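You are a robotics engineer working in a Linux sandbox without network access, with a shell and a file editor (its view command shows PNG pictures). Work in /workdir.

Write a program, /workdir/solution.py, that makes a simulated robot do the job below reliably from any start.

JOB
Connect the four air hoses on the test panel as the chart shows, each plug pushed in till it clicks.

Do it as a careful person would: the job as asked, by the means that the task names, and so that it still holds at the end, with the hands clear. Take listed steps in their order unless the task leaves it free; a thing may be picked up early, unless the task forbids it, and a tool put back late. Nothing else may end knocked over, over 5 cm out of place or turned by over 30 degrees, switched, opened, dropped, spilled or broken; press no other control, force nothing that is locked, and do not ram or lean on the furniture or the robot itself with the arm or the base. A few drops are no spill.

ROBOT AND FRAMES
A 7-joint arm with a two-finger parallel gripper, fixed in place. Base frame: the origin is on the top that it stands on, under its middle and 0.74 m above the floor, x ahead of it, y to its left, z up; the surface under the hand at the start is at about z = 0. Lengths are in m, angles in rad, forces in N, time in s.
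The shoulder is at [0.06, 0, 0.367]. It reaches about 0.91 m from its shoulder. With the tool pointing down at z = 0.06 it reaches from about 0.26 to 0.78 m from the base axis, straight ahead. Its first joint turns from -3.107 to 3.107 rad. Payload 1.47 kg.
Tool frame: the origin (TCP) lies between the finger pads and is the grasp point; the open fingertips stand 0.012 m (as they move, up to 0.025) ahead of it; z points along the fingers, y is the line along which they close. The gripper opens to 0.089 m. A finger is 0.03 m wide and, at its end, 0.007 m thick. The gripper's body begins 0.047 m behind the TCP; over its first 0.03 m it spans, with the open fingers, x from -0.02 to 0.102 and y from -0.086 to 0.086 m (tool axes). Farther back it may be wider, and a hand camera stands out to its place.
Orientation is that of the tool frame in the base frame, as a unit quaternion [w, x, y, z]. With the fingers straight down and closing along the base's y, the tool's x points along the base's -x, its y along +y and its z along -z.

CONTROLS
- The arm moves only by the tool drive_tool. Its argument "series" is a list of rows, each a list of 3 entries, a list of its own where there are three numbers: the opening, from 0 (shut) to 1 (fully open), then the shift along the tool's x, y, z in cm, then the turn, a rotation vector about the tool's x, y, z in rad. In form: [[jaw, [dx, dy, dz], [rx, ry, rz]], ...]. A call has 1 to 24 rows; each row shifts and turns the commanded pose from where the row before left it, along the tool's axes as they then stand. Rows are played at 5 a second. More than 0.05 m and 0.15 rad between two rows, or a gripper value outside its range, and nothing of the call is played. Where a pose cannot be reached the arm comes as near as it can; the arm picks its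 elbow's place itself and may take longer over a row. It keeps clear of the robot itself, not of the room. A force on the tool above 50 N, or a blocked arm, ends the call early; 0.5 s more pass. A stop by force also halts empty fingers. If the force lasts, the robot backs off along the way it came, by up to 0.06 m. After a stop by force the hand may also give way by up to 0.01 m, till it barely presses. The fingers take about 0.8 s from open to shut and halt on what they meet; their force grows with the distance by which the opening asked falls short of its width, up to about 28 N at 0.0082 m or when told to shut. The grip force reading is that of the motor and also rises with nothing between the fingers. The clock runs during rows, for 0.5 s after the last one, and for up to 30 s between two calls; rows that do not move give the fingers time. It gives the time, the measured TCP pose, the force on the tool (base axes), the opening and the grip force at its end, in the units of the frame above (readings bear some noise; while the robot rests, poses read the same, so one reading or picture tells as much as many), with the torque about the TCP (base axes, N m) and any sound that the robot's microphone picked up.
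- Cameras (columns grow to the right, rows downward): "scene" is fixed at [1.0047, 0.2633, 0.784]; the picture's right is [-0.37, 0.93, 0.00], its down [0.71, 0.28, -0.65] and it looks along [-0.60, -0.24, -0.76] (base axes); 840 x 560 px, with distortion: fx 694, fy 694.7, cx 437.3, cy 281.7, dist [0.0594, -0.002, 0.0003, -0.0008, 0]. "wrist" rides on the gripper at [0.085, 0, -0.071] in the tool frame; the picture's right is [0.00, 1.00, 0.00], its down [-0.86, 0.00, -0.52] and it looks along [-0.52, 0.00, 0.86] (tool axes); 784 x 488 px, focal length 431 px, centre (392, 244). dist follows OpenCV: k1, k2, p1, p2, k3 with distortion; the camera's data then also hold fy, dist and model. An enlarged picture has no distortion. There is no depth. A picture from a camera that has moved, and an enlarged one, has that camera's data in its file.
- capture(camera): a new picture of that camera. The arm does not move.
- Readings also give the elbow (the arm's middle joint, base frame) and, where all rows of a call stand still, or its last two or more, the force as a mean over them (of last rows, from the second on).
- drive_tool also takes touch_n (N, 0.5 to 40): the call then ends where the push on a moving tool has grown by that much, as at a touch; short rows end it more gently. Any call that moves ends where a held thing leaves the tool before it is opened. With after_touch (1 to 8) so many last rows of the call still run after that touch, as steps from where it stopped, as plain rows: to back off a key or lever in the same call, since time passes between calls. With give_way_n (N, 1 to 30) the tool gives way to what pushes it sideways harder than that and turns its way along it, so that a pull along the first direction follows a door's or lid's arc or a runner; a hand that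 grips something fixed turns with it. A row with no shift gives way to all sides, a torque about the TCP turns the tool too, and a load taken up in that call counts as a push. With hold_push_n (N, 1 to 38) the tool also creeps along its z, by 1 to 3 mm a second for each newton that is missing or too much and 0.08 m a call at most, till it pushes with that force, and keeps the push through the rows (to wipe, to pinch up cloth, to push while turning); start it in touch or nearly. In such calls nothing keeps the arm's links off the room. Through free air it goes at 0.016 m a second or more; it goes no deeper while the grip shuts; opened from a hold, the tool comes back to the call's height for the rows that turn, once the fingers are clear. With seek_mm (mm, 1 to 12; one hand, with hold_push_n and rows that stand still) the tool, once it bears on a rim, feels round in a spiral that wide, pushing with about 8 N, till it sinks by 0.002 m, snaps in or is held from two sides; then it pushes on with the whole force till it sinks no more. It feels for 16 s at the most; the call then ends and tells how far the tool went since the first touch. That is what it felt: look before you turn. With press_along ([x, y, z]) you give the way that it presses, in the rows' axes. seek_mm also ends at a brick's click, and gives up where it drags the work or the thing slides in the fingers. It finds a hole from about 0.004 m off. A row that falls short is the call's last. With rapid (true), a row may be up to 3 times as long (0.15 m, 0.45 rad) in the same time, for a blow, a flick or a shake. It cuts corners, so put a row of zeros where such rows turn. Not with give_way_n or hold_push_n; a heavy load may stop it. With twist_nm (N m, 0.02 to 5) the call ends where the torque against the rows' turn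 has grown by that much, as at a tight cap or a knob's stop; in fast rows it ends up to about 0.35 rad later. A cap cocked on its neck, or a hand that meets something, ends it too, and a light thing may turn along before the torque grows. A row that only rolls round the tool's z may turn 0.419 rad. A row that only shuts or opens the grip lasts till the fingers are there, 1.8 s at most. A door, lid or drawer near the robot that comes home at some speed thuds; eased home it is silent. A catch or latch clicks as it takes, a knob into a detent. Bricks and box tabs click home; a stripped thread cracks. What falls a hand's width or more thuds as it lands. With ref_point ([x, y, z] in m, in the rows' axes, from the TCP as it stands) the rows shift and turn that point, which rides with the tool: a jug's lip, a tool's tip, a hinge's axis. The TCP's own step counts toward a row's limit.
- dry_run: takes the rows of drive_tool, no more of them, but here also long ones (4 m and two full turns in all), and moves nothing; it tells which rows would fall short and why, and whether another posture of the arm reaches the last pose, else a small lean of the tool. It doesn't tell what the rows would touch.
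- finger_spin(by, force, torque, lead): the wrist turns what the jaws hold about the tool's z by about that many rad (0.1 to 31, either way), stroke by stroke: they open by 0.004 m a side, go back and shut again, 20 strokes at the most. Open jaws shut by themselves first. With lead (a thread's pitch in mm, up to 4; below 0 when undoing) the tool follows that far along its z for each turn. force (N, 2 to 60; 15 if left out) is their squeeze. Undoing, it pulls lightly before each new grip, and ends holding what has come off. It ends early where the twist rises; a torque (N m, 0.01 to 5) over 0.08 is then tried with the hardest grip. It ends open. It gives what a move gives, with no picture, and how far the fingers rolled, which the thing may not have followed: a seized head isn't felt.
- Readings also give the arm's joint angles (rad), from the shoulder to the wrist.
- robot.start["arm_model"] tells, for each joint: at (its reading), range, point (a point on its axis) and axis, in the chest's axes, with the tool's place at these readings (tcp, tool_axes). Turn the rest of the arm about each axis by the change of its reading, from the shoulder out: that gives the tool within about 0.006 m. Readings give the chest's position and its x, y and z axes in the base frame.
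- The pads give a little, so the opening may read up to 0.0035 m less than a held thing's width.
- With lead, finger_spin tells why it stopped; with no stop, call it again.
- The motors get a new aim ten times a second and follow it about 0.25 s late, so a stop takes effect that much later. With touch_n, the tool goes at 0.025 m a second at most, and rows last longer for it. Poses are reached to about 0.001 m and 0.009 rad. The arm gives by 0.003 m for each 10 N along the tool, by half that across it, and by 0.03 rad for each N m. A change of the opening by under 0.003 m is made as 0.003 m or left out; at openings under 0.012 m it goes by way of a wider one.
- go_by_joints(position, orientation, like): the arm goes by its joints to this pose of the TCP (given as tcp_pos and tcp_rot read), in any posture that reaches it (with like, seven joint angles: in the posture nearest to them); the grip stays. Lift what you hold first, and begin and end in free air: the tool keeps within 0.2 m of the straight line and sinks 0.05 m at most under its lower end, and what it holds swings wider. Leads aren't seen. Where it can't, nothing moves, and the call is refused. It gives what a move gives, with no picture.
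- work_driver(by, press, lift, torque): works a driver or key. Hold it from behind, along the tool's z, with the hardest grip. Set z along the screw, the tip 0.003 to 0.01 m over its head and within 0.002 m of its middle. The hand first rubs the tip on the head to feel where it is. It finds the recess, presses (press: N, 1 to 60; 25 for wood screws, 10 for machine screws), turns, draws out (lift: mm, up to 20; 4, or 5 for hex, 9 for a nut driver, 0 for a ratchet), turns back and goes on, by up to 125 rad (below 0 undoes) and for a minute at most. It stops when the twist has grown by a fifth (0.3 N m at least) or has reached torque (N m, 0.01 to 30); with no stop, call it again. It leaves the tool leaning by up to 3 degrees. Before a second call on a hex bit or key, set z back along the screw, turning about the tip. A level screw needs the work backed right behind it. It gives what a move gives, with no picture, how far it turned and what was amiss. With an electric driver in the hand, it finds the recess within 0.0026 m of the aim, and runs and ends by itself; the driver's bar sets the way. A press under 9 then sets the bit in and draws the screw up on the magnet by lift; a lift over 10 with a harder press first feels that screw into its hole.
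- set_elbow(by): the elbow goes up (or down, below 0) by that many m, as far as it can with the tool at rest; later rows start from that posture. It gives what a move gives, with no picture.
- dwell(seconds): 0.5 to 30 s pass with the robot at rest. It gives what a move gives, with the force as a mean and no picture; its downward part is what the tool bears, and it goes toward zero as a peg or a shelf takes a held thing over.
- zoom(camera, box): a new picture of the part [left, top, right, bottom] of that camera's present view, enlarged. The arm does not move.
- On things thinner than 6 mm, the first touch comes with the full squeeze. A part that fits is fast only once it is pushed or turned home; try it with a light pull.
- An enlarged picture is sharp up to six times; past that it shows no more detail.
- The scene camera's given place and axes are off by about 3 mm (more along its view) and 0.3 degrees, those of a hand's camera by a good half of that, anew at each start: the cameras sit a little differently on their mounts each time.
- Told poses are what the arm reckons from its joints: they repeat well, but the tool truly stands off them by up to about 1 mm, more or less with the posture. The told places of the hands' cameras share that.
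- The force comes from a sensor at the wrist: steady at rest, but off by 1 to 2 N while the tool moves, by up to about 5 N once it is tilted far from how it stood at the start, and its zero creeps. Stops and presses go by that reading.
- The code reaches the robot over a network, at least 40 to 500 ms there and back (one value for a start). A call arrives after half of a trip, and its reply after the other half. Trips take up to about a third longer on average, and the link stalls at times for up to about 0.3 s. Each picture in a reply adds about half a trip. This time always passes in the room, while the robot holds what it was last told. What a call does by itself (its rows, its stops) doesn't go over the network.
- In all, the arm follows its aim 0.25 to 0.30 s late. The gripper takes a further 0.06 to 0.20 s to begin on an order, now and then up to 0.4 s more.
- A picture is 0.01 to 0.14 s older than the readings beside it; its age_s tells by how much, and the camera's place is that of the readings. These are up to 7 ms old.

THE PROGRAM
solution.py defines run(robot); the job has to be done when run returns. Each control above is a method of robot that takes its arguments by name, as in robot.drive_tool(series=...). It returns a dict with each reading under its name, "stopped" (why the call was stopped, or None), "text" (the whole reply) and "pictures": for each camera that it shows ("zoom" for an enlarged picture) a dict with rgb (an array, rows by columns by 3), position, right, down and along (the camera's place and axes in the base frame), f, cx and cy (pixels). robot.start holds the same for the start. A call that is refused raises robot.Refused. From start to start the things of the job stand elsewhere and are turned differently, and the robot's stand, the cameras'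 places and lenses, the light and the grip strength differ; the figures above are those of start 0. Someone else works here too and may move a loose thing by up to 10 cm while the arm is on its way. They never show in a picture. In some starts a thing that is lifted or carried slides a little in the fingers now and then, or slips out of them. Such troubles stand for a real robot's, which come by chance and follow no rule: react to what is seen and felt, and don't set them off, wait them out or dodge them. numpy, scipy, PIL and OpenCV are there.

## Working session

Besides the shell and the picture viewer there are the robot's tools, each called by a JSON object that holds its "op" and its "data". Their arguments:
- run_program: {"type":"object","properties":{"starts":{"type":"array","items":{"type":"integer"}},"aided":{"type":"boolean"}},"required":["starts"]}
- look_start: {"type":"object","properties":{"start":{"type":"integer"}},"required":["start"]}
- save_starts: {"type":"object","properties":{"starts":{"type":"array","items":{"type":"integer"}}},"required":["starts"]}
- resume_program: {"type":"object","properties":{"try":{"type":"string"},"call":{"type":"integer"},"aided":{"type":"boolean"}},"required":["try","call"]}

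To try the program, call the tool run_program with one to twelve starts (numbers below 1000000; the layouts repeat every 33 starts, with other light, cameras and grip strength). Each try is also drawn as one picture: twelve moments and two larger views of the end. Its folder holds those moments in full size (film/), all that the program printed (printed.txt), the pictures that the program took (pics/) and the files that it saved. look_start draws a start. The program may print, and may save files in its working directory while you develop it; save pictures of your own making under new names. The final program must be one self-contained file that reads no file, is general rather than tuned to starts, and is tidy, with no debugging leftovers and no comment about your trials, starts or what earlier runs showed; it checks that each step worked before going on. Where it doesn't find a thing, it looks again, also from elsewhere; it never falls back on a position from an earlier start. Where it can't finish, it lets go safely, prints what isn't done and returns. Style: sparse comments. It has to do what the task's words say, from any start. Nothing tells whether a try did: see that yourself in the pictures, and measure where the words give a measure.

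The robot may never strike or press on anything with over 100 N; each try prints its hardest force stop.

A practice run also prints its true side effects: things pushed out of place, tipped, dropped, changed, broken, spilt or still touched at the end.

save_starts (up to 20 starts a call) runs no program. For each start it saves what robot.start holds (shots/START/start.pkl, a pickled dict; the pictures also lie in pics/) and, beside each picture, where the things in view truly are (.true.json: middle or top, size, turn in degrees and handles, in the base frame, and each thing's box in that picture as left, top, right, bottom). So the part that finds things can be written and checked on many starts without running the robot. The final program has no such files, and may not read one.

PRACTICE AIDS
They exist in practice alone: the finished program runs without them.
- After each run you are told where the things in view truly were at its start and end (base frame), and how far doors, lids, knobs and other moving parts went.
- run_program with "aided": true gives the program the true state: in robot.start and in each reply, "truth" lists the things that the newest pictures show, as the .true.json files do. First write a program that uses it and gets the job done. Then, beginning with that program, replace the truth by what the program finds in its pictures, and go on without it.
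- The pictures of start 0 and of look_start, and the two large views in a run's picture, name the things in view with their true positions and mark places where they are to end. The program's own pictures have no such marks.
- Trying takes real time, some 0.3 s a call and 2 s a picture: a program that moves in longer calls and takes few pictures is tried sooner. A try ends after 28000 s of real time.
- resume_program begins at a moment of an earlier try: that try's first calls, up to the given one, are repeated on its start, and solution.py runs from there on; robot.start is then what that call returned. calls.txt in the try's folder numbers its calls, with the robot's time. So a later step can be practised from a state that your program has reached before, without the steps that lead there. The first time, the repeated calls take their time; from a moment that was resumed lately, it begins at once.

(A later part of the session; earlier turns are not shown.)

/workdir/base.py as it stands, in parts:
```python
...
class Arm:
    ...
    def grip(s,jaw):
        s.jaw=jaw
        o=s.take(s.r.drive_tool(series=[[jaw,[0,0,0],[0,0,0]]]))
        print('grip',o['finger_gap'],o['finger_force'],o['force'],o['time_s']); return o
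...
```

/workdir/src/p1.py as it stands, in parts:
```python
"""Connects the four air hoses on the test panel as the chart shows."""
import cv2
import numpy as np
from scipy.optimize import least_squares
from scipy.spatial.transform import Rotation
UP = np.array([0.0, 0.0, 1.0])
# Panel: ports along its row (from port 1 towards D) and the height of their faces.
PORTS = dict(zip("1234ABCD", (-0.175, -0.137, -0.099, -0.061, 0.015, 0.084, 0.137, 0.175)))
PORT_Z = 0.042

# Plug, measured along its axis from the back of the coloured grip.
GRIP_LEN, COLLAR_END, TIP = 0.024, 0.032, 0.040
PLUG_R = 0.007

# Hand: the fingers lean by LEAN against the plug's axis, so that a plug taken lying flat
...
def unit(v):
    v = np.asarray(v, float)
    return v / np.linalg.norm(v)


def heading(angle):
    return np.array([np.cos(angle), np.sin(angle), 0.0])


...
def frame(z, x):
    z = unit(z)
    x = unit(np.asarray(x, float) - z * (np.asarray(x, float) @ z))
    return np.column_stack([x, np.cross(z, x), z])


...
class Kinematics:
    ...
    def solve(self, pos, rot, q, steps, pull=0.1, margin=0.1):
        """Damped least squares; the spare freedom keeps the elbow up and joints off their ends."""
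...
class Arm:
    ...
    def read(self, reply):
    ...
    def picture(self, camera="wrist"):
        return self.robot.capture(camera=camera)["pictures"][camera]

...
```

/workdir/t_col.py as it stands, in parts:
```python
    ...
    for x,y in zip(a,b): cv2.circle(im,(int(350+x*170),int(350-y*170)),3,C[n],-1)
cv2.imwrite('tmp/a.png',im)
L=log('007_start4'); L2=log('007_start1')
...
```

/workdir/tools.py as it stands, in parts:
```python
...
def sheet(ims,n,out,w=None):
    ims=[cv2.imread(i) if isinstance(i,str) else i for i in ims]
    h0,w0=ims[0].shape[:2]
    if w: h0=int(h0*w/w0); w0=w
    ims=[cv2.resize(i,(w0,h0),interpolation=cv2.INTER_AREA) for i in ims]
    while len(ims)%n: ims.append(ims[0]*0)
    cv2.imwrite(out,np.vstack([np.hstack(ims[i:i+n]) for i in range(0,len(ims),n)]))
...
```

```bash
cd /workdir && cat > src/p2.py <<'EOF'


class View:
    """A picture with its camera, and its colours as brightness-free log ratios."""

    def __init__(self, picture):
        self.origin = np.array(picture["position"], float)
        self.axes = np.array([picture[k] for k in ("right", "down", "along")], float)
        self.f, self.centre = picture["f"], np.array([picture["cx"], picture["cy"]], float)
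        rgb = np.asarray(picture["rgb"], np.float32)
        self.size = np.array(rgb.shape[1::-1])
        self.rgb = cv2.GaussianBlur(rgb, (0, 0), 0.6 if self.f < 700 else 1.0)
        self.light = self.rgb.mean(2)
        log = np.log(self.rgb + 6)
        self.rg, self.bg = log[..., 0] - log[..., 1], log[..., 2] - log[..., 1]

    def project(self, points):
        d = (np.asarray(points) - self.origin) @ self.axes.T
        return self.centre + self.f * d[..., :2] / np.maximum(d[..., 2:], 1e-3)

    def rays(self, pixels):
        return (np.asarray(pixels) - self.centre) / self.f @ self.axes[:2] + self.axes[2]

    def on_level(self, pixels, z):
        d = self.rays(pixels)
        return self.origin + d * (z - self.origin[2]) / np.minimum(d[..., 2:], -1e-3)

    def scale(self, point):
        """Pixels to the metre at a point."""
        return self.f / ((point - self.origin) @ self.axes[2])

    def shows(self, points, margin=0):
        pixels = self.project(points)
        return ((pixels >= margin) & (pixels < self.size - margin)).all(-1)

    def sample(self, image, points):
        u, v = np.moveaxis(self.project(points) - 0.5, -1, 0)
        return map_coordinates(image, [v, u], order=1, mode="nearest", output=np.float32)

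    def tint(self, colour):
        """How strongly each pixel shows a hose's colour; about 1 on a plug, 0 on grey."""
        rg, bg = self.rg, self.bg
        if colour == "red":
            return np.minimum(rg, rg + bg) / 1.05
        if colour == "green":
            return np.minimum(-rg / 0.8, -bg / 0.5)
        if colour == "blue":
            return np.minimum(bg / 0.6, (bg - rg) / 1.1)
        return np.minimum((-bg - 0.3) / 1.05, (-bg - 1.6 * np.abs(rg - 0.15)) / 1.2)


def level_grid(centre, half_x, half_y, step):
    xs, ys = np.arange(-half_x, half_x + step / 2, step), np.arange(-half_y, half_y + step / 2, step)
    return centre + np.stack(np.broadcast_arrays(xs, ys[:, None], 0.0), -1)


def ring_response(view, grid, step):
    """High where a brass ring with a colourless middle and surround is centred."""
    brass = np.clip(view.sample(-view.bg, grid), 0, 1.2) * view.shows(grid)
    n = int(1.6 * RING_R / step)
    y, x = np.mgrid[-n:n + 1, -n:n + 1] * step
    r, sector = np.hypot(x, y) / RING_R, (np.arctan2(y, x) % (2 * np.pi) // (np.pi / 2)).astype(int)

    def mean(zone):
        return cv2.filter2D(brass, -1, (zone / zone.sum()).astype(np.float32))

    ring, outer = (r > 0.62) & (r < 0.98), (r > 1.12) & (r < 1.45)
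    inner = mean(r < 0.45)
    return np.mean([mean(ring & (sector == k)) - np.maximum(inner, mean(outer & (sector == k)))
                    for k in range(4)], 0)


class Panel:
    """The row of ports: along runs from port 1 to port D, front towards the labels' side."""

    def __init__(self, centre, angle):
        self.centre, self.along = centre, heading(angle)
        self.front = np.cross(self.along, UP)

    def port(self, name):
        return self.centre + PORTS[name] * self.along

    def local(self, points):
        return (np.asarray(points) - self.centre) @ np.column_stack([self.along, self.front, UP])


def find_panel(view, names=tuple(PORTS)):
    """Looks for the pattern of the named ports' rings anywhere in the picture."""
    step = 0.001
    grid = level_grid(view.on_level(view.centre, PORT_Z), 0.45, 0.35, step)
    response = ring_response(view, grid, step)
    peak = (response == cv2.dilate(response, np.ones((9, 9)))) & (response > 0.06)
    order = np.argsort(-response[peak])[:40]
    rings, strength = grid[peak][order, :2], np.minimum(response[peak][order], 0.25)
    offsets = np.array([PORTS[n] for n in names])
    best, fit = 0, None
    for i, j in permutations(range(len(rings)), 2):
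        span = np.linalg.norm(rings[j] - rings[i])
        along = (rings[j] - rings[i]) / span
        for a, _ in np.argwhere(np.abs(offsets - offsets[:, None] - span) < 0.003):
            miss = np.linalg.norm(rings[i] + np.outer(offsets - offsets[a], along)[:, None] - rings, axis=2)
            hit, which = miss.min(1) < 0.0035, miss.argmin(1)
            if hit.sum() >= max(4, len(names) - 1) and strength[which[hit]].sum() > best:
                best, fit = strength[which[hit]].sum(), (offsets[hit], rings[which[hit]])
    if fit is None:
        return None
    along, centre = np.polyfit(*fit, 1)
    return Panel(np.append(centre, PORT_Z), np.arctan2(along[1], along[0]))


def chart_dots(view):
    """Black dots from which a coloured line rises: their pixels and the lines' colours."""
    paper = cv2.dilate(view.light, np.ones((31, 31)))
    ink = (view.light < 0.42 * paper) & (np.abs(view.rg) < 0.4) & (np.abs(view.bg) < 0.45) & (paper > 60)
    depth = cv2.distanceTransform(ink.astype(np.uint8), cv2.DIST_L2, 5)
    tints = np.array([view.tint(c) for c in COLOURS])
    rise = unit(view.axes[:2] @ UP)
    across = np.array([-rise[1], rise[0]])
    dots = []
    for v, u in np.argwhere((depth == cv2.dilate(depth, np.ones((9, 9)))) & (depth > 2.5) & (depth < 16)):
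        r, spot = depth[v, u], np.array([u, v], float)
        if any(np.linalg.norm(spot - d[0]) < 2 * r for d in dots):
            continue
        line = spot + r * (np.linspace(1.7, 3.2, 5)[:, None, None] * rise + np.linspace(-1, 1, 15)[:, None] * across)
        score = [map_coordinates(t, line.T[::-1], order=1).max(0).min() for t in tints]
        if max(score) > 0.25:
            dots.append((spot, COLOURS[np.argmax(score)]))
    return dots


def read_chart(view):
    """The chart draws the ports as a row of dots, spaced as on the panel, and joins them in colour."""
    dots = chart_dots(view)
    spots = np.array([d[0] for d in dots])
    offsets = np.array(list(PORTS.values()))
    share = (offsets - offsets[0]) / np.ptp(offsets)
    for i, j in permutations(range(len(dots)), 2):
        span = np.linalg.norm(spots[j] - spots[i])
        for slant in np.linspace(-0.4, 0.4, 17) if span > 120 else ():
            t = share * (1 + slant) / (1 + slant * share)
            miss = np.linalg.norm(spots[i] + np.outer(t, spots[j] - spots[i])[:, None] - spots, axis=2)
            colours = [dots[k][1] for k in miss.argmin(1)]
            if miss.min(1).max() < 0.016 * span and all(colours.count(c) == 2 for c in COLOURS):
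                return dict(zip(PORTS, colours))
    return None
EOF
python - <<'EOF'
import re
s=open('/workdir/src/p1.py').read()
s=s.replace('''import cv2
import numpy as np
from scipy.optimize''','''from itertools import permutations

import cv2
import numpy as np
from scipy.ndimage import map_coordinates
from scipy.optimize''')
s=s.replace('''PORT_Z = 0.042
''','''PORT_Z = 0.042
RING_R = 0.0075
COLOURS = ("red", "green", "blue", "yellow")
''')
s=s.replace("(-0.175, -0.137, -0.099, -0.061, 0.015, 0.084, 0.137, 0.175)","(-0.1745, -0.1365, -0.0985, -0.0605, 0.015, 0.0835, 0.1365, 0.1745)")
open('/workdir/src/p1.py','w').write(s)
EOF
cat > lib.py <<'EOF'
from tools import *
import time
exec(open('src/p1.py').read()+open('src/p2.py').read())
EOF
python - <<'EOF'
from lib import *
for r in ('007_start1','007_start4','007_start6'):
    L=log(r)
    for d in L[:6]:
        if d['cam']!='wrist': continue
        t=time.time(); v=View(d); p=find_panel(v); t1=time.time(); c=read_chart(v)
        print(r,d['tag'],None if p is None else (p.centre,p.along),c,len(chart_dots(v)),round(t1-t,2),round(time.time()-t1,2))
EOF
```

```text
007_start1 first (array([0.5291, 0.0408, 0.042 ]), array([-0.9999,  0.0147,  0.    ])) None 21 1.96 0.49
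007_start1 panel (array([0.5291, 0.0393, 0.042 ]), array([-0.9998,  0.0175,  0.    ])) None 8 1.29 0.27
007_start1 chart (array([0.529 , 0.0381, 0.042 ]), array([-0.9999,  0.0147,  0.    ])) None 7 1.32 0.21
007_start1 over red2 (array([0.5292, 0.0411, 0.042 ]), array([-0.9999,  0.016 ,  0.    ])) None 21 1.27 0.42
007_start4 first None None 10 1.21 0.19
007_start4 panel (array([ 0.6446, -0.0889,  0.042 ]), array([-0.9985,  0.0542,  0.    ])) None 10 1.27 0.26
007_start4 chart (array([ 0.6443, -0.0898,  0.042 ]), array([-0.9985,  0.0542,  0.    ])) None 9 1.23 0.23
007_start4 over red2 None None 20 1.26 0.36
007_start6 first (array([0.5915, 0.0042, 0.042 ]), array([-0.9988,  0.0479,  0.    ])) None 11 1.26 0.22
007_start6 panel (array([0.5914, 0.0039, 0.042 ]), array([-0.9988,  0.0482,  0.    ])) None 12 1.28 0.33
007_start6 chart (array([0.5916, 0.0024, 0.042 ]), array([-0.9988,  0.0481,  0.    ])) None 7 1.23 0.18
007_start6 over red2 (array([0.5918, 0.0037, 0.042 ]), array([-0.9987,  0.0508,  0.    ])) None 16 1.26 0.27
```

```bash
cd /workdir && python - <<'EOF'
from lib import *
ims=[]
for r in ('007_start1','007_start4','007_start6'):
    L=log(r)
    S=[d for d in L if d['cam']=='zoom' and d['tag'].startswith('above')]
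    for d in S[:8]:
        im=lab(d,0.6)[:,262:522].copy(); cv2.putText(im,d['tag'][6:],(5,22),0,0.7,(0,255,255),2); ims.append(im)
sheet(ims,8,'tmp/a.png',230)
EOF
```

```text
(no output)
```

View /workdir/tmp/a.png

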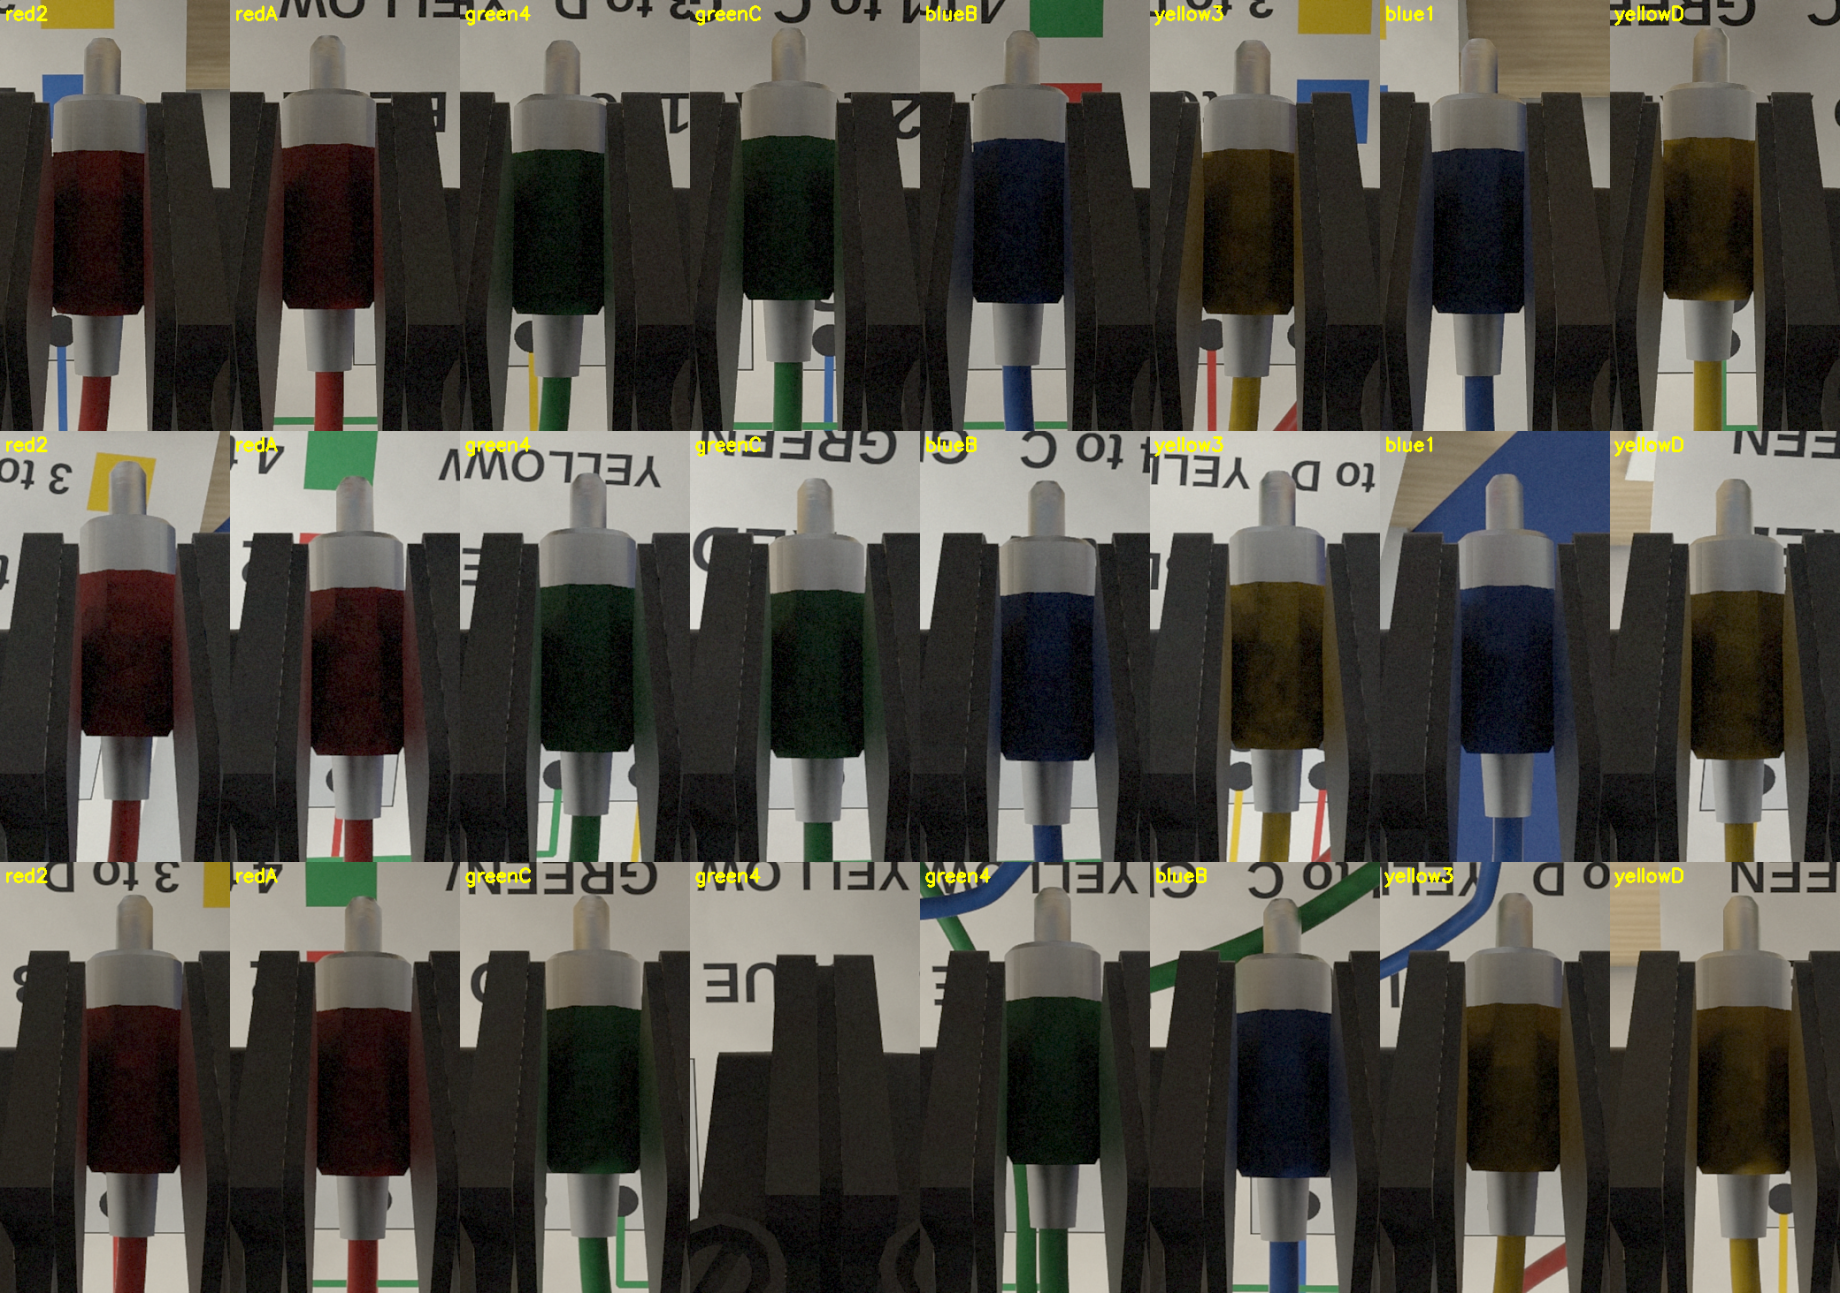

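```bash
cd /workdir && python - <<'EOF'
from lib import *
L=log('007_start1')
P=find_panel(View(L[1]))
ims=[]
for z in (0.042,0.010):
  for i in (1,4):
    v=View(L[i])
    us=np.arange(-.24,.24,.0003); vs=np.arange(-.11,.06,.0003)
    G=P.centre+us[None,:,None]*P.along+vs[:,None,None]*P.front; G[...,2]=z
    im=np.dstack([v.sample(v.rgb[...,k],G) for k in (2,1,0)]); im=(255*(im/255)**.7).astype('uint8').copy()
    for u in np.arange(-.24,.24,.02): x=int((u+.24)/.0003); cv2.line(im,(x,0),(x,12),(0,255,255),1); cv2.putText(im,'%d'%round(u*1e3),(x,25),0,.4,(0,255,255))
    for w in np.arange(-.1,.06,.01): y=int((w+.11)/.0003); cv2.line(im,(0,y),(1600,y),(0,255,255),1) if abs(w)<1e-6 else cv2.line(im,(0,y),(20,y),(0,255,255),1); cv2.putText(im,'%d'%round(w*1e3),(22,y+4),0,.4,(0,255,255))
    ims.append(im)
sheet([ims[0],ims[1],ims[2]],1,'tmp/a.png')
EOF
```

```text
(no output)
```

View /workdir/tmp/a.png

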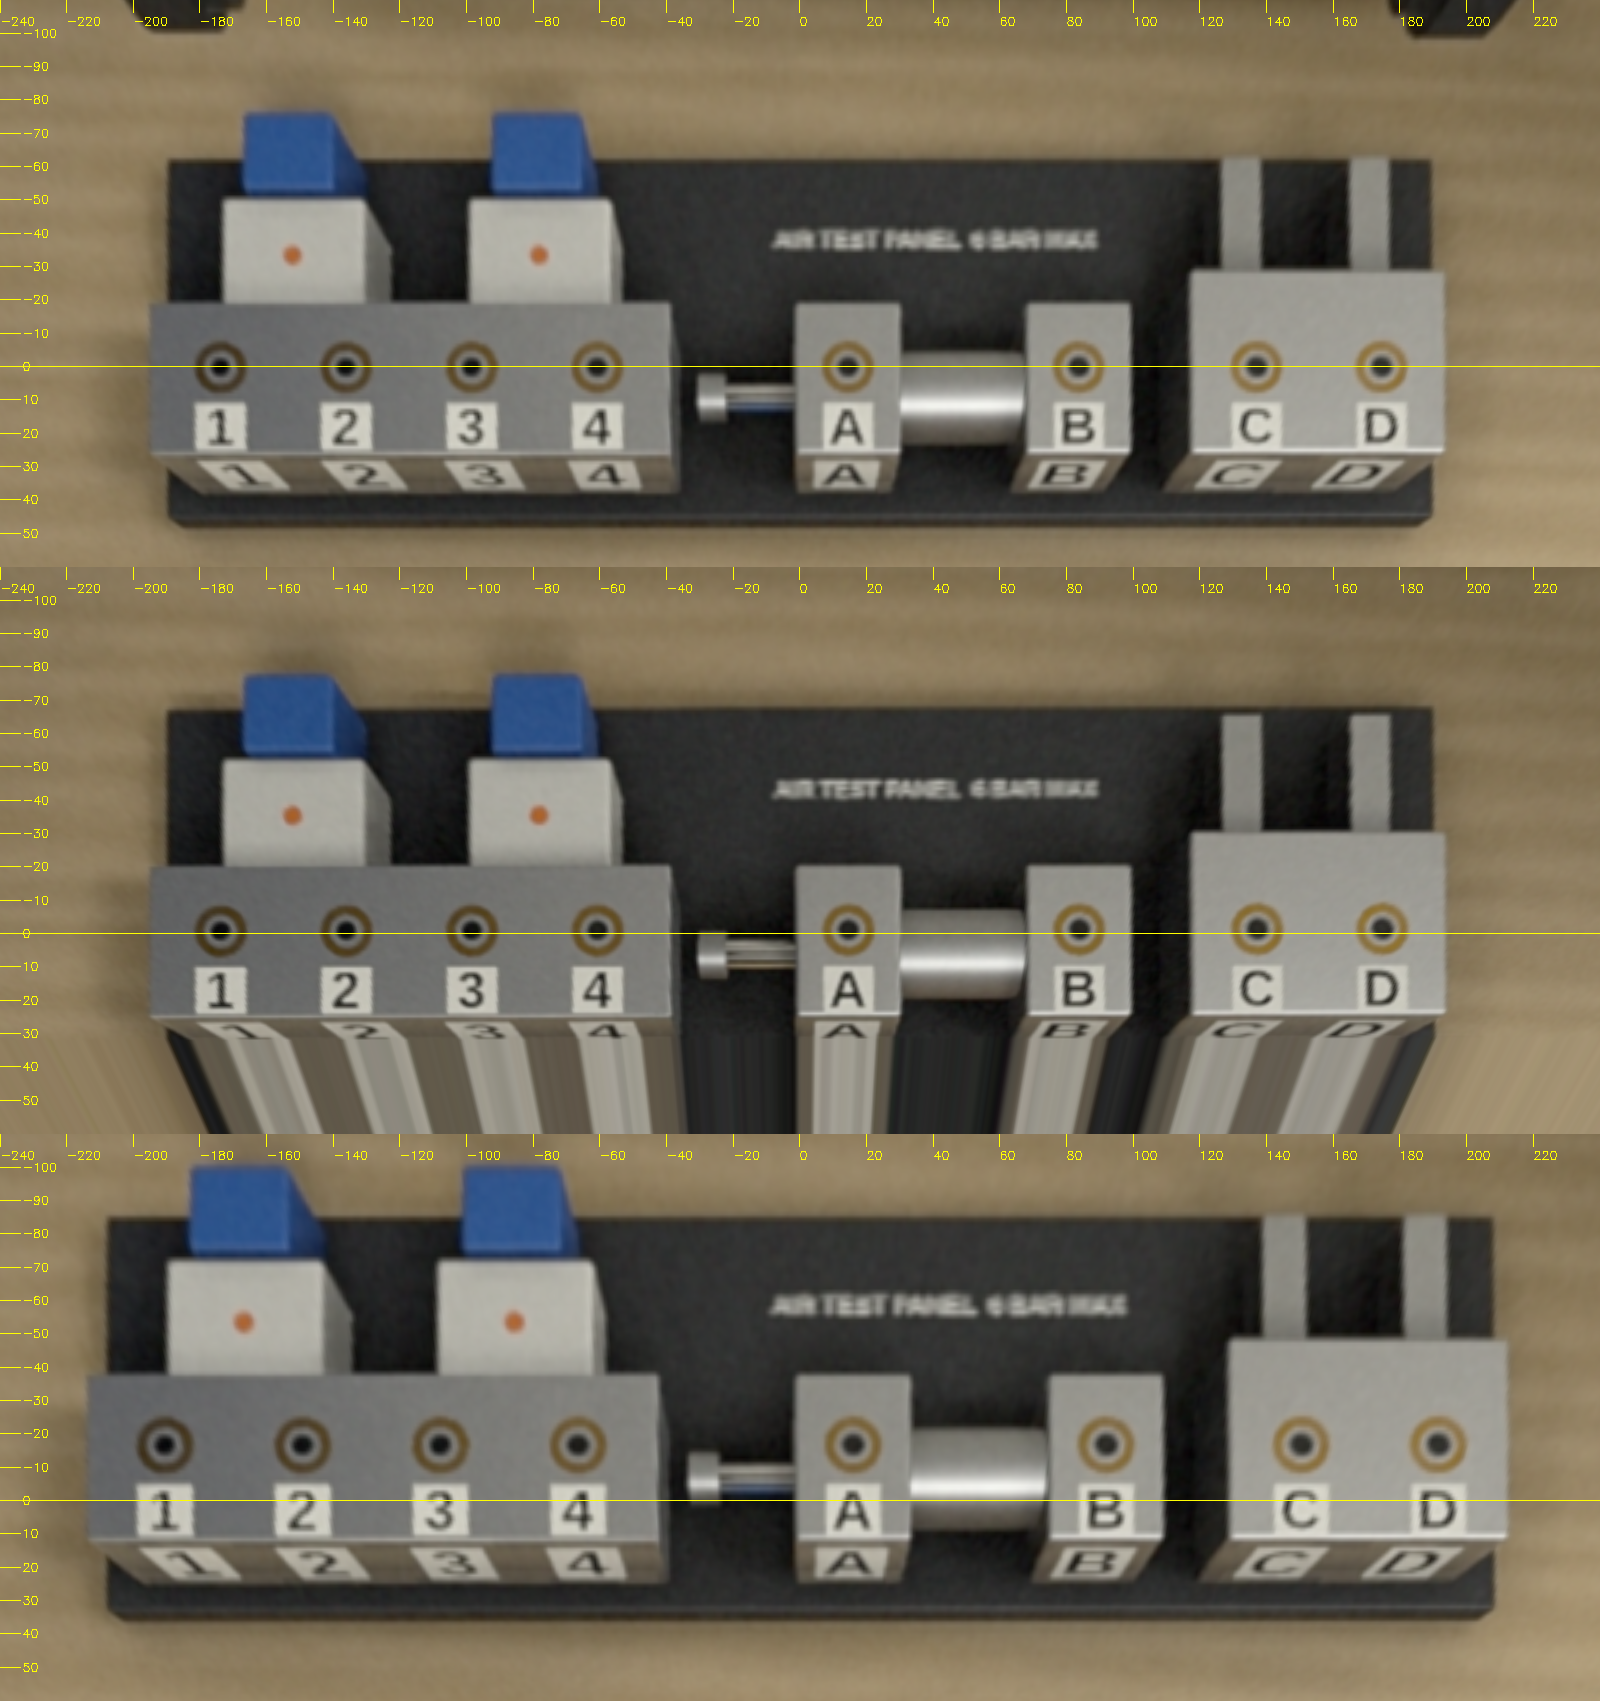

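```bash
cd /workdir && cat >> src/p2.py <<'EOF'


def locate_port(views, guess):
    """Fits the port's ring to its outline in several views; None if it is not there."""
    step = 0.0004
    angles = np.linspace(0, 2 * np.pi, 40, endpoint=False)
    spokes = np.array([heading(a) for a in angles])
    radii = RING_R + np.arange(-0.002, 0.002, 0.0001)
    rays, origins = [], []
    for view in views:
        grid = level_grid(guess, 0.024, 0.024, step)
        response = ring_response(view, grid, step) * (np.linalg.norm(grid - guess, axis=2) < 0.011)
        if response.max() < 0.08:
            continue
        points = grid.reshape(-1, 3)[response.argmax()] + spokes[:, None] * radii[:, None]
        fall = gaussian_filter1d(view.sample(view.bg, points), 2.5, axis=1, order=1, mode="nearest")
        seen = (fall.max(1) > 0.012) & (fall.argmax(1) % (len(radii) - 1) > 0)
        edge = points[np.arange(len(angles)), fall.argmax(1)][seen]
        rays.append(view.rays(view.project(edge)))
        origins.append(np.tile(view.origin, (len(edge), 1)))
    if not rays or sum(map(len, rays)) < 25:
        return None
    rays, origins = np.vstack(rays), np.vstack(origins)

    def miss(centre):
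        rim = origins + rays * (centre[2] - origins[:, 2:]) / rays[:, 2:]
        return np.append(np.linalg.norm(rim - centre, axis=1) - RING_R, 0.03 * (centre[2] - guess[2]))

    fit = least_squares(miss, guess, loss="soft_l1", f_scale=1e-3, x_scale=1e-3)
    fit = least_squares(miss, fit.x, loss="cauchy", f_scale=2e-4, x_scale=1e-3)
    return fit.x if (np.abs(fit.fun) < 4e-4).sum() >= 22 else None


class Plug:
    """A plug's place: the back of its grip, and the way its nose points."""

    def __init__(self, back, nose):
        self.back, self.nose = back, nose

    def at(self, s):
        return self.back + np.multiply.outer(s, self.nose)

    @property
    def middle(self):
        return self.at(GRIP_LEN / 2)

    def flipped(self):
        return Plug(self.at(GRIP_LEN), -self.nose)


def thick_parts(view, colour, scale):
    """Labels the patches of a colour that are thicker than a hose."""
    width = 2 * int(round(0.0036 * scale)) + 1
    disc = cv2.getStructuringElement(cv2.MORPH_ELLIPSE, (width, width))
    mask = cv2.morphologyEx((view.tint(colour) > 0.48).astype(np.uint8), cv2.MORPH_CLOSE, np.ones((2, 2)), anchor=(0, 0))
    return cv2.connectedComponentsWithStats(cv2.morphologyEx(mask, cv2.MORPH_OPEN, disc))


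def hose_behind(view, tint, plug):
    """How much hose is seen where it should leave the plug."""
    across = unit(np.cross(plug.nose, plug.back - view.origin))
    points = plug.at(np.linspace(-0.010, -0.020, 6))[:, None] + np.linspace(-0.002, 0.002, 5)[:, None] * across
    return np.clip(view.sample(tint, points).max(1), 0, 0.7).mean() / 0.7


def spot_plugs(view, colour):
    """Rough places of all plugs of a colour, taken to lie flat on the table."""
    scale = view.scale(view.on_level(view.centre, 0.012))
    _, _, stats, centres = thick_parts(view, colour, scale)
    tint, plugs = view.tint(colour), []
    for area, pixel in zip(stats[1:, cv2.CC_STAT_AREA], centres[1:] + 0.5):
        middle = view.on_level(pixel, 0.012)
        if not 0.3 < area / (2 * PLUG_R * GRIP_LEN * view.scale(middle) ** 2) < 2.6:
            continue
        options = [Plug(middle - GRIP_LEN / 2 * heading(a), heading(a)) for a in np.radians(np.arange(0, 360, 7.5))]
        scores = [hose_behind(view, tint, p) + np.clip(view.sample(tint, p.at(np.array([0.001, 0.023]))), 0, 1).mean()
                  for p in options]
        plugs.append(options[np.argmax(scores)])
    return plugs


def grip_outline(view, plug):
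    """Pixels on the rims of the coloured grip, as far as they face the camera."""
    toward = frame(plug.nose, view.origin - plug.middle)
    angles = np.linspace(-np.pi / 2, np.pi / 2, 25)
    arc = np.outer(np.cos(angles), toward[:, 0]) + np.outer(np.sin(angles), toward[:, 1])
    return view.project(np.vstack([plug.at(s) + r * arc for s, r in GRIP_RIMS]))


def fit_plug(views, colour, guess):
    """Fits a plug to the outline of its grip in two or more views; None if it is not there."""
    angles = np.linspace(0, 2 * np.pi, 36, endpoint=False)
    normals = np.array([np.cos(angles), np.sin(angles)])
    extents, lines = [], []
    for view in views:
        scale = view.scale(guess.middle)
        count, labels, stats, centres = thick_parts(view, colour, scale)
        away = np.linalg.norm(centres[1:] - view.project(guess.middle), axis=1) / scale
        if count < 2 or away.min() > 0.035:
            return None
        near = np.linalg.norm(centres[1:] - centres[1 + away.argmin()], axis=1) / scale < 0.018
        pixels = np.argwhere(np.isin(labels, 1 + np.flatnonzero(near)))[:, ::-1] + 0.5
        extents.append((pixels @ normals).max(0) + 0.5)
        lines.append(unit(view.rays(pixels.mean(0))))
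    across = [np.eye(3) - np.outer(d, d) for d in lines]
    middle = np.linalg.solve(sum(across), sum(a @ v.origin for a, v in zip(across, views)))

    def place(x):
        nose = np.cos(x[4]) * heading(x[3]) + np.sin(x[4]) * UP
        return Plug(x[:3] - GRIP_LEN / 2 * nose, nose)

    def miss(x):
        return np.concatenate([((grip_outline(v, place(x)) @ normals).max(0) - e) / v.scale(middle)
                               for v, e in zip(views, extents)] + [[3e-4 * x[4]]])

    tints = [v.tint(colour) for v in views]
    yaw = np.arctan2(guess.nose[1], guess.nose[0])
    fits = [least_squares(miss, [*middle, yaw + swing, pitch], loss="soft_l1", f_scale=3e-4,
                          x_scale=[1e-3] * 3 + [0.1] * 2, max_nfev=25)
            for swing, pitch in ((0, 0), (np.pi, 0), (1.5, 0.1), (0, -0.7), (np.pi, -0.7))]
    fit = min(fits, key=lambda f: np.abs(f.fun).mean() - 1e-3 * np.mean(
        [hose_behind(v, t, place(f.x)) for v, t in zip(views, tints)]))
    plug = place(fit.x)
    plug.miss = np.abs(fit.fun).mean()
    plug.hose = [np.mean([hose_behind(v, t, p) for v, t in zip(views, tints)]) for p in (plug, plug.flipped())]
    return plug if np.abs(fit.fun).mean() < 0.0012 and -0.004 < plug.middle[2] < 0.15 else None


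def see_held(view, colour, guess):
    """Measures the plug between the fingers from the two ends of its dark grip."""
    toward, across, nose = frame(guess.nose, view.origin - guess.middle).T
    s = np.arange(-0.018, 0.040, 0.0001)
    line = guess.at(s) + PLUG_R * toward
    strip = line + np.linspace(-0.0015, 0.0015, 9)[:, None, None] * across
    light, tint = view.sample(view.light, strip).mean(0), view.sample(view.tint(colour), strip).mean(0)
    slope = gaussian_filter1d(light, 2, order=1, mode="nearest") / (light + 25)
    back, front = np.meshgrid(np.arange(len(s)), np.arange(len(s)), indexing="ij")
    score = (slope[front] - slope[back]) * (np.abs(s[front] - s[back] - GRIP_LEN) < 0.0025)
    back, front = np.unravel_index(score.argmax(), score.shape)
    slope *= light + 25
    ends = []
    for i, sign in ((back, -1), (front, 1)):
        near = np.clip(np.arange(i - 6, i + 7), 0, len(s) - 1)
        weight = np.clip(sign * slope[near], 1e-6, None) ** 2
        ends.append(weight @ line[near] / weight.sum())
    collar = light[front + 8:front + 30]
    if not len(collar) or np.percentile(tint[back:front], 80) < 0.3 or collar.mean() < 1.3 * np.median(light[back:front]):
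        return None
    sideways = np.arange(-0.011, 0.011, 0.0001)
    band = ends[1] - PLUG_R * toward + np.linspace(0.001, 0.002, 5)[:, None, None] * nose + sideways[:, None] * across
    edge = gaussian_filter1d(view.sample(view.light, band).mean(0), 2, order=1, mode="nearest")
    left, right = sideways[np.argmax(edge * (sideways < -0.004))], sideways[np.argmin(edge * (sideways > 0.004))]
    offset = (left + right) / 2 if abs(right - left - 2 * COLLAR_R) < 0.0012 else 0.0
    rays = np.column_stack([unit(e - view.origin) for e in ends])
    rear_r = GRIP_RIMS[0][1]
    reach = np.linalg.lstsq(rays * [-1, 1], GRIP_LEN * nose + (PLUG_R - rear_r) * toward, rcond=None)[0]
    plug = Plug(view.origin + reach[0] * rays[:, 0] - rear_r * toward + offset * across, nose)
    plug.width = right - left
    return plug
EOF
python - <<'EOF'
s=open('/workdir/src/p1.py').read()
s=s.replace("import map_coordinates","import gaussian_filter1d, map_coordinates")
s=s.replace("PLUG_R = 0.007\n","PLUG_R, COLLAR_R = 0.007, 0.007\nGRIP_RIMS = ((0.0, 0.0055), (0.002, 0.0072), (GRIP_LEN, 0.0072))\n")
open('/workdir/src/p1.py','w').write(s)
EOF
cat > t1.py <<'EOF'
from lib import *
from base import Rq
for r in ('007_start1','007_start4','007_start6'):
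    L=log(r); print(r)
    for i,d in enumerate(L):
        if not d['tag'].startswith('over'): continue
        col=[c for c in COLOURS if c in d['tag']][0]
        t=time.time(); v=View(d); C=spot_plugs(v,col); t1=time.time()
        T=[t for t in d['truth'] if t['name']==col+' hose plug' and t['tilt']>30]
        out=[]
        for c in C:
            e=[np.linalg.norm(c.at(.02)-t['centre']) for t in T]
            out.append((np.round(c.middle[:2],2).tolist(),round(1e3*min(e+[9]))))
        print(d['tag'],len(T),out,round(t1-t,2))
        if i+3>=len(L) or not L[i+2]['tag'].startswith('look'): continue
        V=[View(L[i+2]),View(L[i+3])]
        aim=V[1].on_level(V[1].size/2,.012)
        if not C: continue
        g=min(C,key=lambda c:np.linalg.norm(c.middle-aim))
        t=time.time(); p=fit_plug(V,col,g)
        if p is None: print('    fit none'); continue
        tt=min(T,key=lambda t:np.linalg.norm(p.at(.02)-t['centre']))
        F=frame(p.nose,UP)
        print('    fit up/lat/ax',np.round(1e3*(p.at(.02)-tt['centre'])@F,1),'yaw',round((np.degrees(np.arctan2(p.nose[1],p.nose[0]))-tt['yaw'])%180-90,1),'guess',round(np.degrees(np.arccos(g.nose@p.nose))),'pitch',round(np.degrees(np.arcsin(p.nose[2])),1),tt['tilt'],'miss',round(1e3*p.miss,2),np.round(p.hose,2),round(time.time()-t,2))
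EOF
python t1.py
```

```text
007_start1
over red2 2 [([0.62, 0.15], 6), ([0.18, 0.15], 6), ([0.44, -0.21], 394)] 0.12
    fit up/lat/ax [-5.9 -0.9  2.2] yaw -6.6 guess 42 pitch -40.5 90 miss 0.47 [0.83 0.  ] 0.21
over redA 1 [([0.33, 0.13], 5), ([0.47, 0.06], 172), ([0.68, 0.01], 370), ([0.44, -0.21], 351)] 0.13
    fit up/lat/ax [-5.2 -1.8  3.5] yaw 6.4 guess 41 pitch -40.4 90 miss 0.45 [0.83 0.  ] 0.25
over green4 2 [([0.62, 0.19], 6), ([0.18, 0.19], 6), ([0.45, -0.14], 371)] 0.04
    fit up/lat/ax [-4.9 -0.8  2. ] yaw -6.6 guess 41 pitch -40.8 90 miss 0.51 [0.84 0.03] 0.2
over greenC 1 [([0.27, 0.17], 5), ([0.41, 0.03], 196), ([0.59, 0.01], 362), ([0.46, -0.03], 271), ([0.45, -0.14], 361)] 0.06
    fit up/lat/ax [-5.5 -2.1  4.6] yaw 6.0 guess 41 pitch -39.8 90 miss 0.44 [0.84 0.02] 0.19
over blueB 2 [([0.63, 0.23], 6), ([0.18, 0.23], 6), ([1.05, 0.06], 435), ([0.61, -0.05], 277), ([0.68, -0.05], 268), ([0.67, -0.21], 433)] 0.07
    fit up/lat/ax [-5.7 -2.6  4.6] yaw 5.6 guess 40 pitch -39.5 90 miss 0.45 [0.84 0.  ] 0.24
over yellow3 2 [([0.63, 0.27], 6), ([0.19, 0.27], 6), ([0.65, -0.15], 408)] 0.04
    fit up/lat/ax [-5.5 -0.7  2.3] yaw -7.6 guess 44 pitch -41.7 90 miss 0.5 [0.83 0.  ] 0.2
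over blue1 1 [([0.65, 0.25], 6), ([1.05, 0.06], 431), ([0.44, 0.01], 324), ([0.68, -0.05], 301), ([0.67, -0.21], 465)] 0.06
    fit up/lat/ax [-5.4 -2.2  2.9] yaw -5.8 guess 42 pitch -40.5 90 miss 0.48 [0.84 0.01] 0.25
over yellowD 1 [([0.33, 0.22], 5), ([0.64, 0.01], 367), ([0.53, -0.03], 327), ([0.65, -0.15], 485)] 0.08
    fit up/lat/ax [-4.1 -2.2  3.4] yaw 6.2 guess 42 pitch -41.5 90 miss 0.49 [0.83 0.  ] 0.25
007_start4
over red2 2 [([0.76, -0.0], 5), ([0.32, 0.01], 6), ([0.6, -0.36], 389)] 0.04
    fit up/lat/ax [-5.6  1.5  1.8] yaw -6.3 guess 38 pitch -38.1 90 miss 0.48 [0.91 0.  ] 0.19
over redA 1 [([0.43, -0.01], 4), ([0.54, -0.05], 128), ([0.79, -0.13], 385), ([0.63, -0.16], 262), ([0.6, -0.36], 390)] 0.06
    fit up/lat/ax [-6.2  1.6  0.6] yaw 5.1 guess 41 pitch -40.6 90 miss 0.45 [0.83 0.  ] 0.22
over green4 2 [([0.76, 0.04], 4), ([0.32, 0.05], 6), ([0.61, -0.3], 363)] 0.04
    fit up/lat/ax [-5.1  1.7  1.2] yaw -6.5 guess 42 pitch -39.4 90 miss 0.46 [0.84 0.01] 0.18
over greenC 1 [([0.38, 0.04], 4), ([0.53, -0.09], 197), ([0.71, -0.12], 370), ([0.57, -0.16], 275), ([0.61, -0.3], 407)] 0.06
    fit up/lat/ax [-5.9  0.8  0.2] yaw 5.6 guess 42 pitch -40.6 90 miss 0.46 [0.84 0.02] 0.22
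over blueB 2 [([0.76, 0.08], 5), ([0.32, 0.09], 6), ([1.15, -0.09], 406), ([0.73, -0.18], 268), ([0.8, -0.18], 259), ([0.82, -0.41], 486)] 0.07
    fit up/lat/ax [-6.3  1.4  0.4] yaw 5.1 guess 41 pitch -40.6 90 miss 0.46 [0.86 0.04] 0.2
over yellow3 2 [([0.76, 0.12], 4), ([0.32, 0.13], 6), ([0.81, -0.34], 457)] 0.04
    fit up/lat/ax [-5.   1.5  0.8] yaw -6.8 guess 42 pitch -41.4 90 miss 0.47 [0.83 0.  ] 0.21
over blue1 1 [([0.79, 0.1], 4), ([1.15, -0.09], 398), ([0.73, -0.06], 190), ([0.55, -0.11], 323), ([0.69, -0.15], 288), ([0.8, -0.18], 296), ([0.82, -0.41], 512)] 0.08
    fit up/lat/ax [-6.7  3.   2.6] yaw -5.9 guess 41 pitch -37.9 90 miss 0.44 [0.86 0.06] 0.2
over yellowD 1 [([0.44, 0.08], 4), ([0.75, -0.13], 372), ([0.6, -0.12], 256), ([0.64, -0.16], 332), ([0.75, -0.17], 410), ([0.81, -0.34], 564)] 0.07
    fit up/lat/ax [-5.   1.6 -1.4] yaw 5.8 guess 44 pitch -43.8 90 miss 0.48 [0.83 0.  ] 0.22
007_start6
over red2 2 [([0.86, 0.11], 6), ([0.42, 0.11], 5), ([0.56, -0.26], 386)] 0.04
    fit up/lat/ax [-8.4  4.5  6.6] yaw -6.4 guess 34 pitch -33.6 90 miss 0.39 [0.93 0.  ] 0.21
over redA 1 [([0.43, 0.12], 5), ([0.53, 0.02], 155), ([0.74, -0.03], 350), ([0.56, -0.26], 396)] 0.05
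    fit up/lat/ax [-3.4  1.7  2.7] yaw 5.1 guess 40 pitch -39.9 90 miss 0.44 [0.83 0.  ] 0.2
over greenC 2 [([0.86, 0.15], 6), ([0.42, 0.15], 4), ([0.56, -0.2], 367)] 0.04
    fit up/lat/ax [-2.8  1.9  2. ] yaw 5.2 guess 42 pitch -41.3 90 miss 0.52 [0.84 0.01] 0.25
over green4 1 [([0.78, 0.13], 5), ([0.62, 0.01], 193), ([0.44, -0.02], 371), ([0.42, -0.05], 409), ([0.56, -0.2], 390)] 0.06
    fit up/lat/ax [-6.8  3.5  5.3] yaw -5.8 guess 39 pitch -36.3 90 miss 0.42 [0.85 0.02] 0.22
over green4 1 [([0.76, 0.18], 5), ([0.44, -0.02], 379), ([0.53, -0.03], 312), ([0.43, -0.06], 421), ([0.48, -0.06], 365), ([0.56, -0.2], 424)] 0.07
    fit up/lat/ax [-0.9  2.1 -0.1] yaw -7.4 guess 42 pitch -41.7 90 miss 0.47 [0.84 0.01] 0.19
over blueB 2 [([0.41, 0.2], 5), ([0.7, 0.03], 5), ([0.6, -0.07], 141), ([0.68, -0.09], 129), ([0.74, -0.09], 131), ([0.66, -0.09], 141), ([0.78, -0.27], 313)] 0.08
    fit up/lat/ax [-3.7  2.2  2.6] yaw 5.0 guess 40 pitch -40.2 90 miss 0.45 [0.83 0.  ] 0.2
over yellow3 2 [([0.86, 0.23], 6), ([0.42, 0.23], 5), ([0.77, -0.2], 439)] 0.04
    fit up/lat/ax [-3.5  2.8  3.2] yaw -6.7 guess 40 pitch -39.7 90 miss 0.45 [0.83 0.  ] 0.22
over blue1 1 [([0.71, 0.04], 2), ([0.5, -0.02], 215), ([0.74, -0.09], 131), ([0.78, -0.27], 315)] 0.05
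    fit up/lat/ax [-1.2  3.9 -2.3] yaw 74.3 guess 63 pitch -60.5 48 miss 0.39 [0.45 0.25] 0.24
over blue1 1 [([0.71, 0.03], 6), ([0.5, -0.02], 217), ([0.66, -0.09], 131), ([0.74, -0.09], 130), ([0.78, -0.27], 313)] 0.06
    fit up/lat/ax [-2.   4.9 -0.6] yaw 58.4 guess 60 pitch -59.9 47 miss 0.33 [0.35 0.21] 0.25
over blue1 1 [([0.71, 0.04], 4), ([0.5, -0.02], 219), ([0.67, -0.09], 137), ([0.74, -0.09], 133), ([0.78, -0.27], 318)] 0.06
    fit up/lat/ax [-3.1  4.9  1.2] yaw 56.2 guess 61 pitch -59.4 46 miss 0.32 [0.75 0.17] 0.24
over yellowD 1 [([0.41, 0.24], 5), ([0.61, 0.03], 292), ([0.7, -0.03], 401), ([0.7, -0.08], 443), ([0.77, -0.2], 569)] 0.09
    fit up/lat/ax [-2.2  2.2  0.8] yaw 5.5 guess 42 pitch -41.9 90 miss 0.46 [0.83 0.  ] 0.2
```

```bash
cd /workdir && cat > t2.py <<'EOF'
from lib import *
import lib
angles = np.linspace(0, 2 * np.pi, 36, endpoint=False); normals = np.array([np.cos(angles), np.sin(angles)])
R=[];ims=[]
for r in ('007_start1','007_start4','007_start6'):
    L=log(r)
    for i,d in enumerate(L):
        if not d['tag'].startswith('over') or i+3>=len(L) or not L[i+2]['tag'].startswith('look'): continue
        col=[c for c in COLOURS if c in d['tag']][0]
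        C=spot_plugs(View(d),col); V=[View(L[i+2]),View(L[i+3])]
        aim=V[1].on_level(V[1].size/2,.012); g=min(C,key=lambda c:np.linalg.norm(c.middle-aim))
        tt=min([t for t in d['truth'] if t['name']==col+' hose plug'],key=lambda t:np.linalg.norm(g.at(.02)-t['centre']))
        if tt['tilt']<85: continue
        E=[]
        for v in V:
            sc=v.scale(g.middle); n,lab_,st,ce=thick_parts(v,col,sc); k=1+np.linalg.norm(ce[1:]-v.project(g.middle),axis=1).argmin()
            px=np.argwhere(lab_==k)[:,::-1]+.5; E.append((px@normals).max(0)+.5)
        def miss(x):
            lib.GRIP_RIMS=((0,x[4]),(x[5],x[6]),(x[7],x[8])); p=Plug(x[:3],heading(x[3]))
            return np.concatenate([((grip_outline(v,p)@normals).max(0)-e)/v.scale(g.middle) for v,e in zip(V,E)])
        f=least_squares(miss,[*g.back,np.arctan2(g.nose[1],g.nose[0]),.0055,.002,.0072,.023,.0072],x_scale=1e-3)
        p=Plug(f.x[:3],heading(f.x[3]))
        print(r,d['tag'],np.round(1e3*f.x[4:],2),round(1e3*np.abs(f.fun).mean(),2),np.round(1e3*(p.at(.02)-tt['centre'])@frame(p.nose,UP),1)); R.append(f.x[4:])
        if len(ims)<4:
            im=L[i+3]['rgb'][...,::-1].copy()
            for u in grip_outline(V[1],p): cv2.circle(im,tuple(int(a) for a in u),1,(255,255,255),-1)
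            ims.append(im[:,250:540])
print(np.median(R,0)); sheet(ims,4,'tmp/a.png')
EOF
python t2.py
```

```text
007_start1 over red2 [ 5.14  2.27  6.96 21.28  6.36] 0.2 [-1.9 -1.5  2.4]
007_start1 over redA [ 4.7   2.04  6.79 21.47  6.33] 0.2 [-2.5 -1.5  3.4]
007_start1 over green4 [ 4.77  2.05  6.84 21.29  6.33] 0.23 [-1.2 -1.2  2.9]
007_start1 over greenC [ 4.75  2.03  6.81 21.53  6.36] 0.19 [-3.2 -1.7  4. ]
007_start1 over blueB [ 4.77  2.01  6.83 21.54  6.32] 0.2 [-3.3 -2.2  3.8]
007_start1 over yellow3 [ 4.99  2.35  6.87 21.18  6.29] 0.23 [-2.3 -1.2  2.9]
007_start1 over blue1 [ 4.77  2.06  6.87 21.39  6.38] 0.24 [-2.1 -2.5  3.3]
007_start1 over yellowD [ 4.9   2.17  6.75 21.17  6.29] 0.21 [-1.5 -1.7  4.2]
007_start4 over red2 [ 5.26  2.74  7.24 21.6   6.39] 0.26 [-1.4  1.   1.9]
007_start4 over redA [ 4.83  2.01  6.88 21.48  6.34] 0.2 [-1.   2.1  0.9]
007_start4 over green4 [ 4.87  1.96  6.86 21.55  6.4 ] 0.21 [-0.7  1.1  1.6]
007_start4 over greenC [ 4.84  1.95  6.82 21.44  6.39] 0.19 [-0.4  1.4  0.7]
007_start4 over blueB [ 4.86  1.97  6.86 21.49  6.32] 0.18 [-0.9  2.2  0.7]
007_start4 over yellow3 [ 4.75  2.    6.78 21.37  6.27] 0.19 [-0.5  0.9  1.7]
007_start4 over blue1 [ 4.87  2.06  6.98 21.78  6.44] 0.23 [-2.7  2.4  1.5]
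007_start4 over yellowD [ 4.66  1.92  6.65 21.09  6.15] 0.18 [1.  2.4 0.7]
007_start6 over red2 [ 5.06  2.01  7.1  22.14  6.62] 0.2 [-6.1  4.   3.6]
007_start6 over redA [ 4.74  2.04  6.85 21.53  6.39] 0.19 [-0.3  2.   4.2]
007_start6 over greenC [ 5.03  2.14  6.86 21.22  6.32] 0.28 [0.6 2.3 4.4]
007_start6 over green4 [ 4.94  2.01  6.99 21.94  6.54] 0.21 [-4.   3.   3.5]
007_start6 over green4 [ 5.05  2.64  7.01 21.22  6.19] 0.21 [3.  1.7 3.8]
007_start6 over blueB [ 5.13  2.64  7.1  21.47  6.24] 0.2 [-0.5  2.5  4.1]
007_start6 over yellow3 [ 4.82  1.99  6.82 21.54  6.35] 0.19 [-0.9  2.4  4.2]
007_start6 over yellowD [ 4.69  1.94  6.68 21.29  6.27] 0.17 [1.5 2.6 3.9]
[0.0048 0.002  0.0069 0.0215 0.0063]
```

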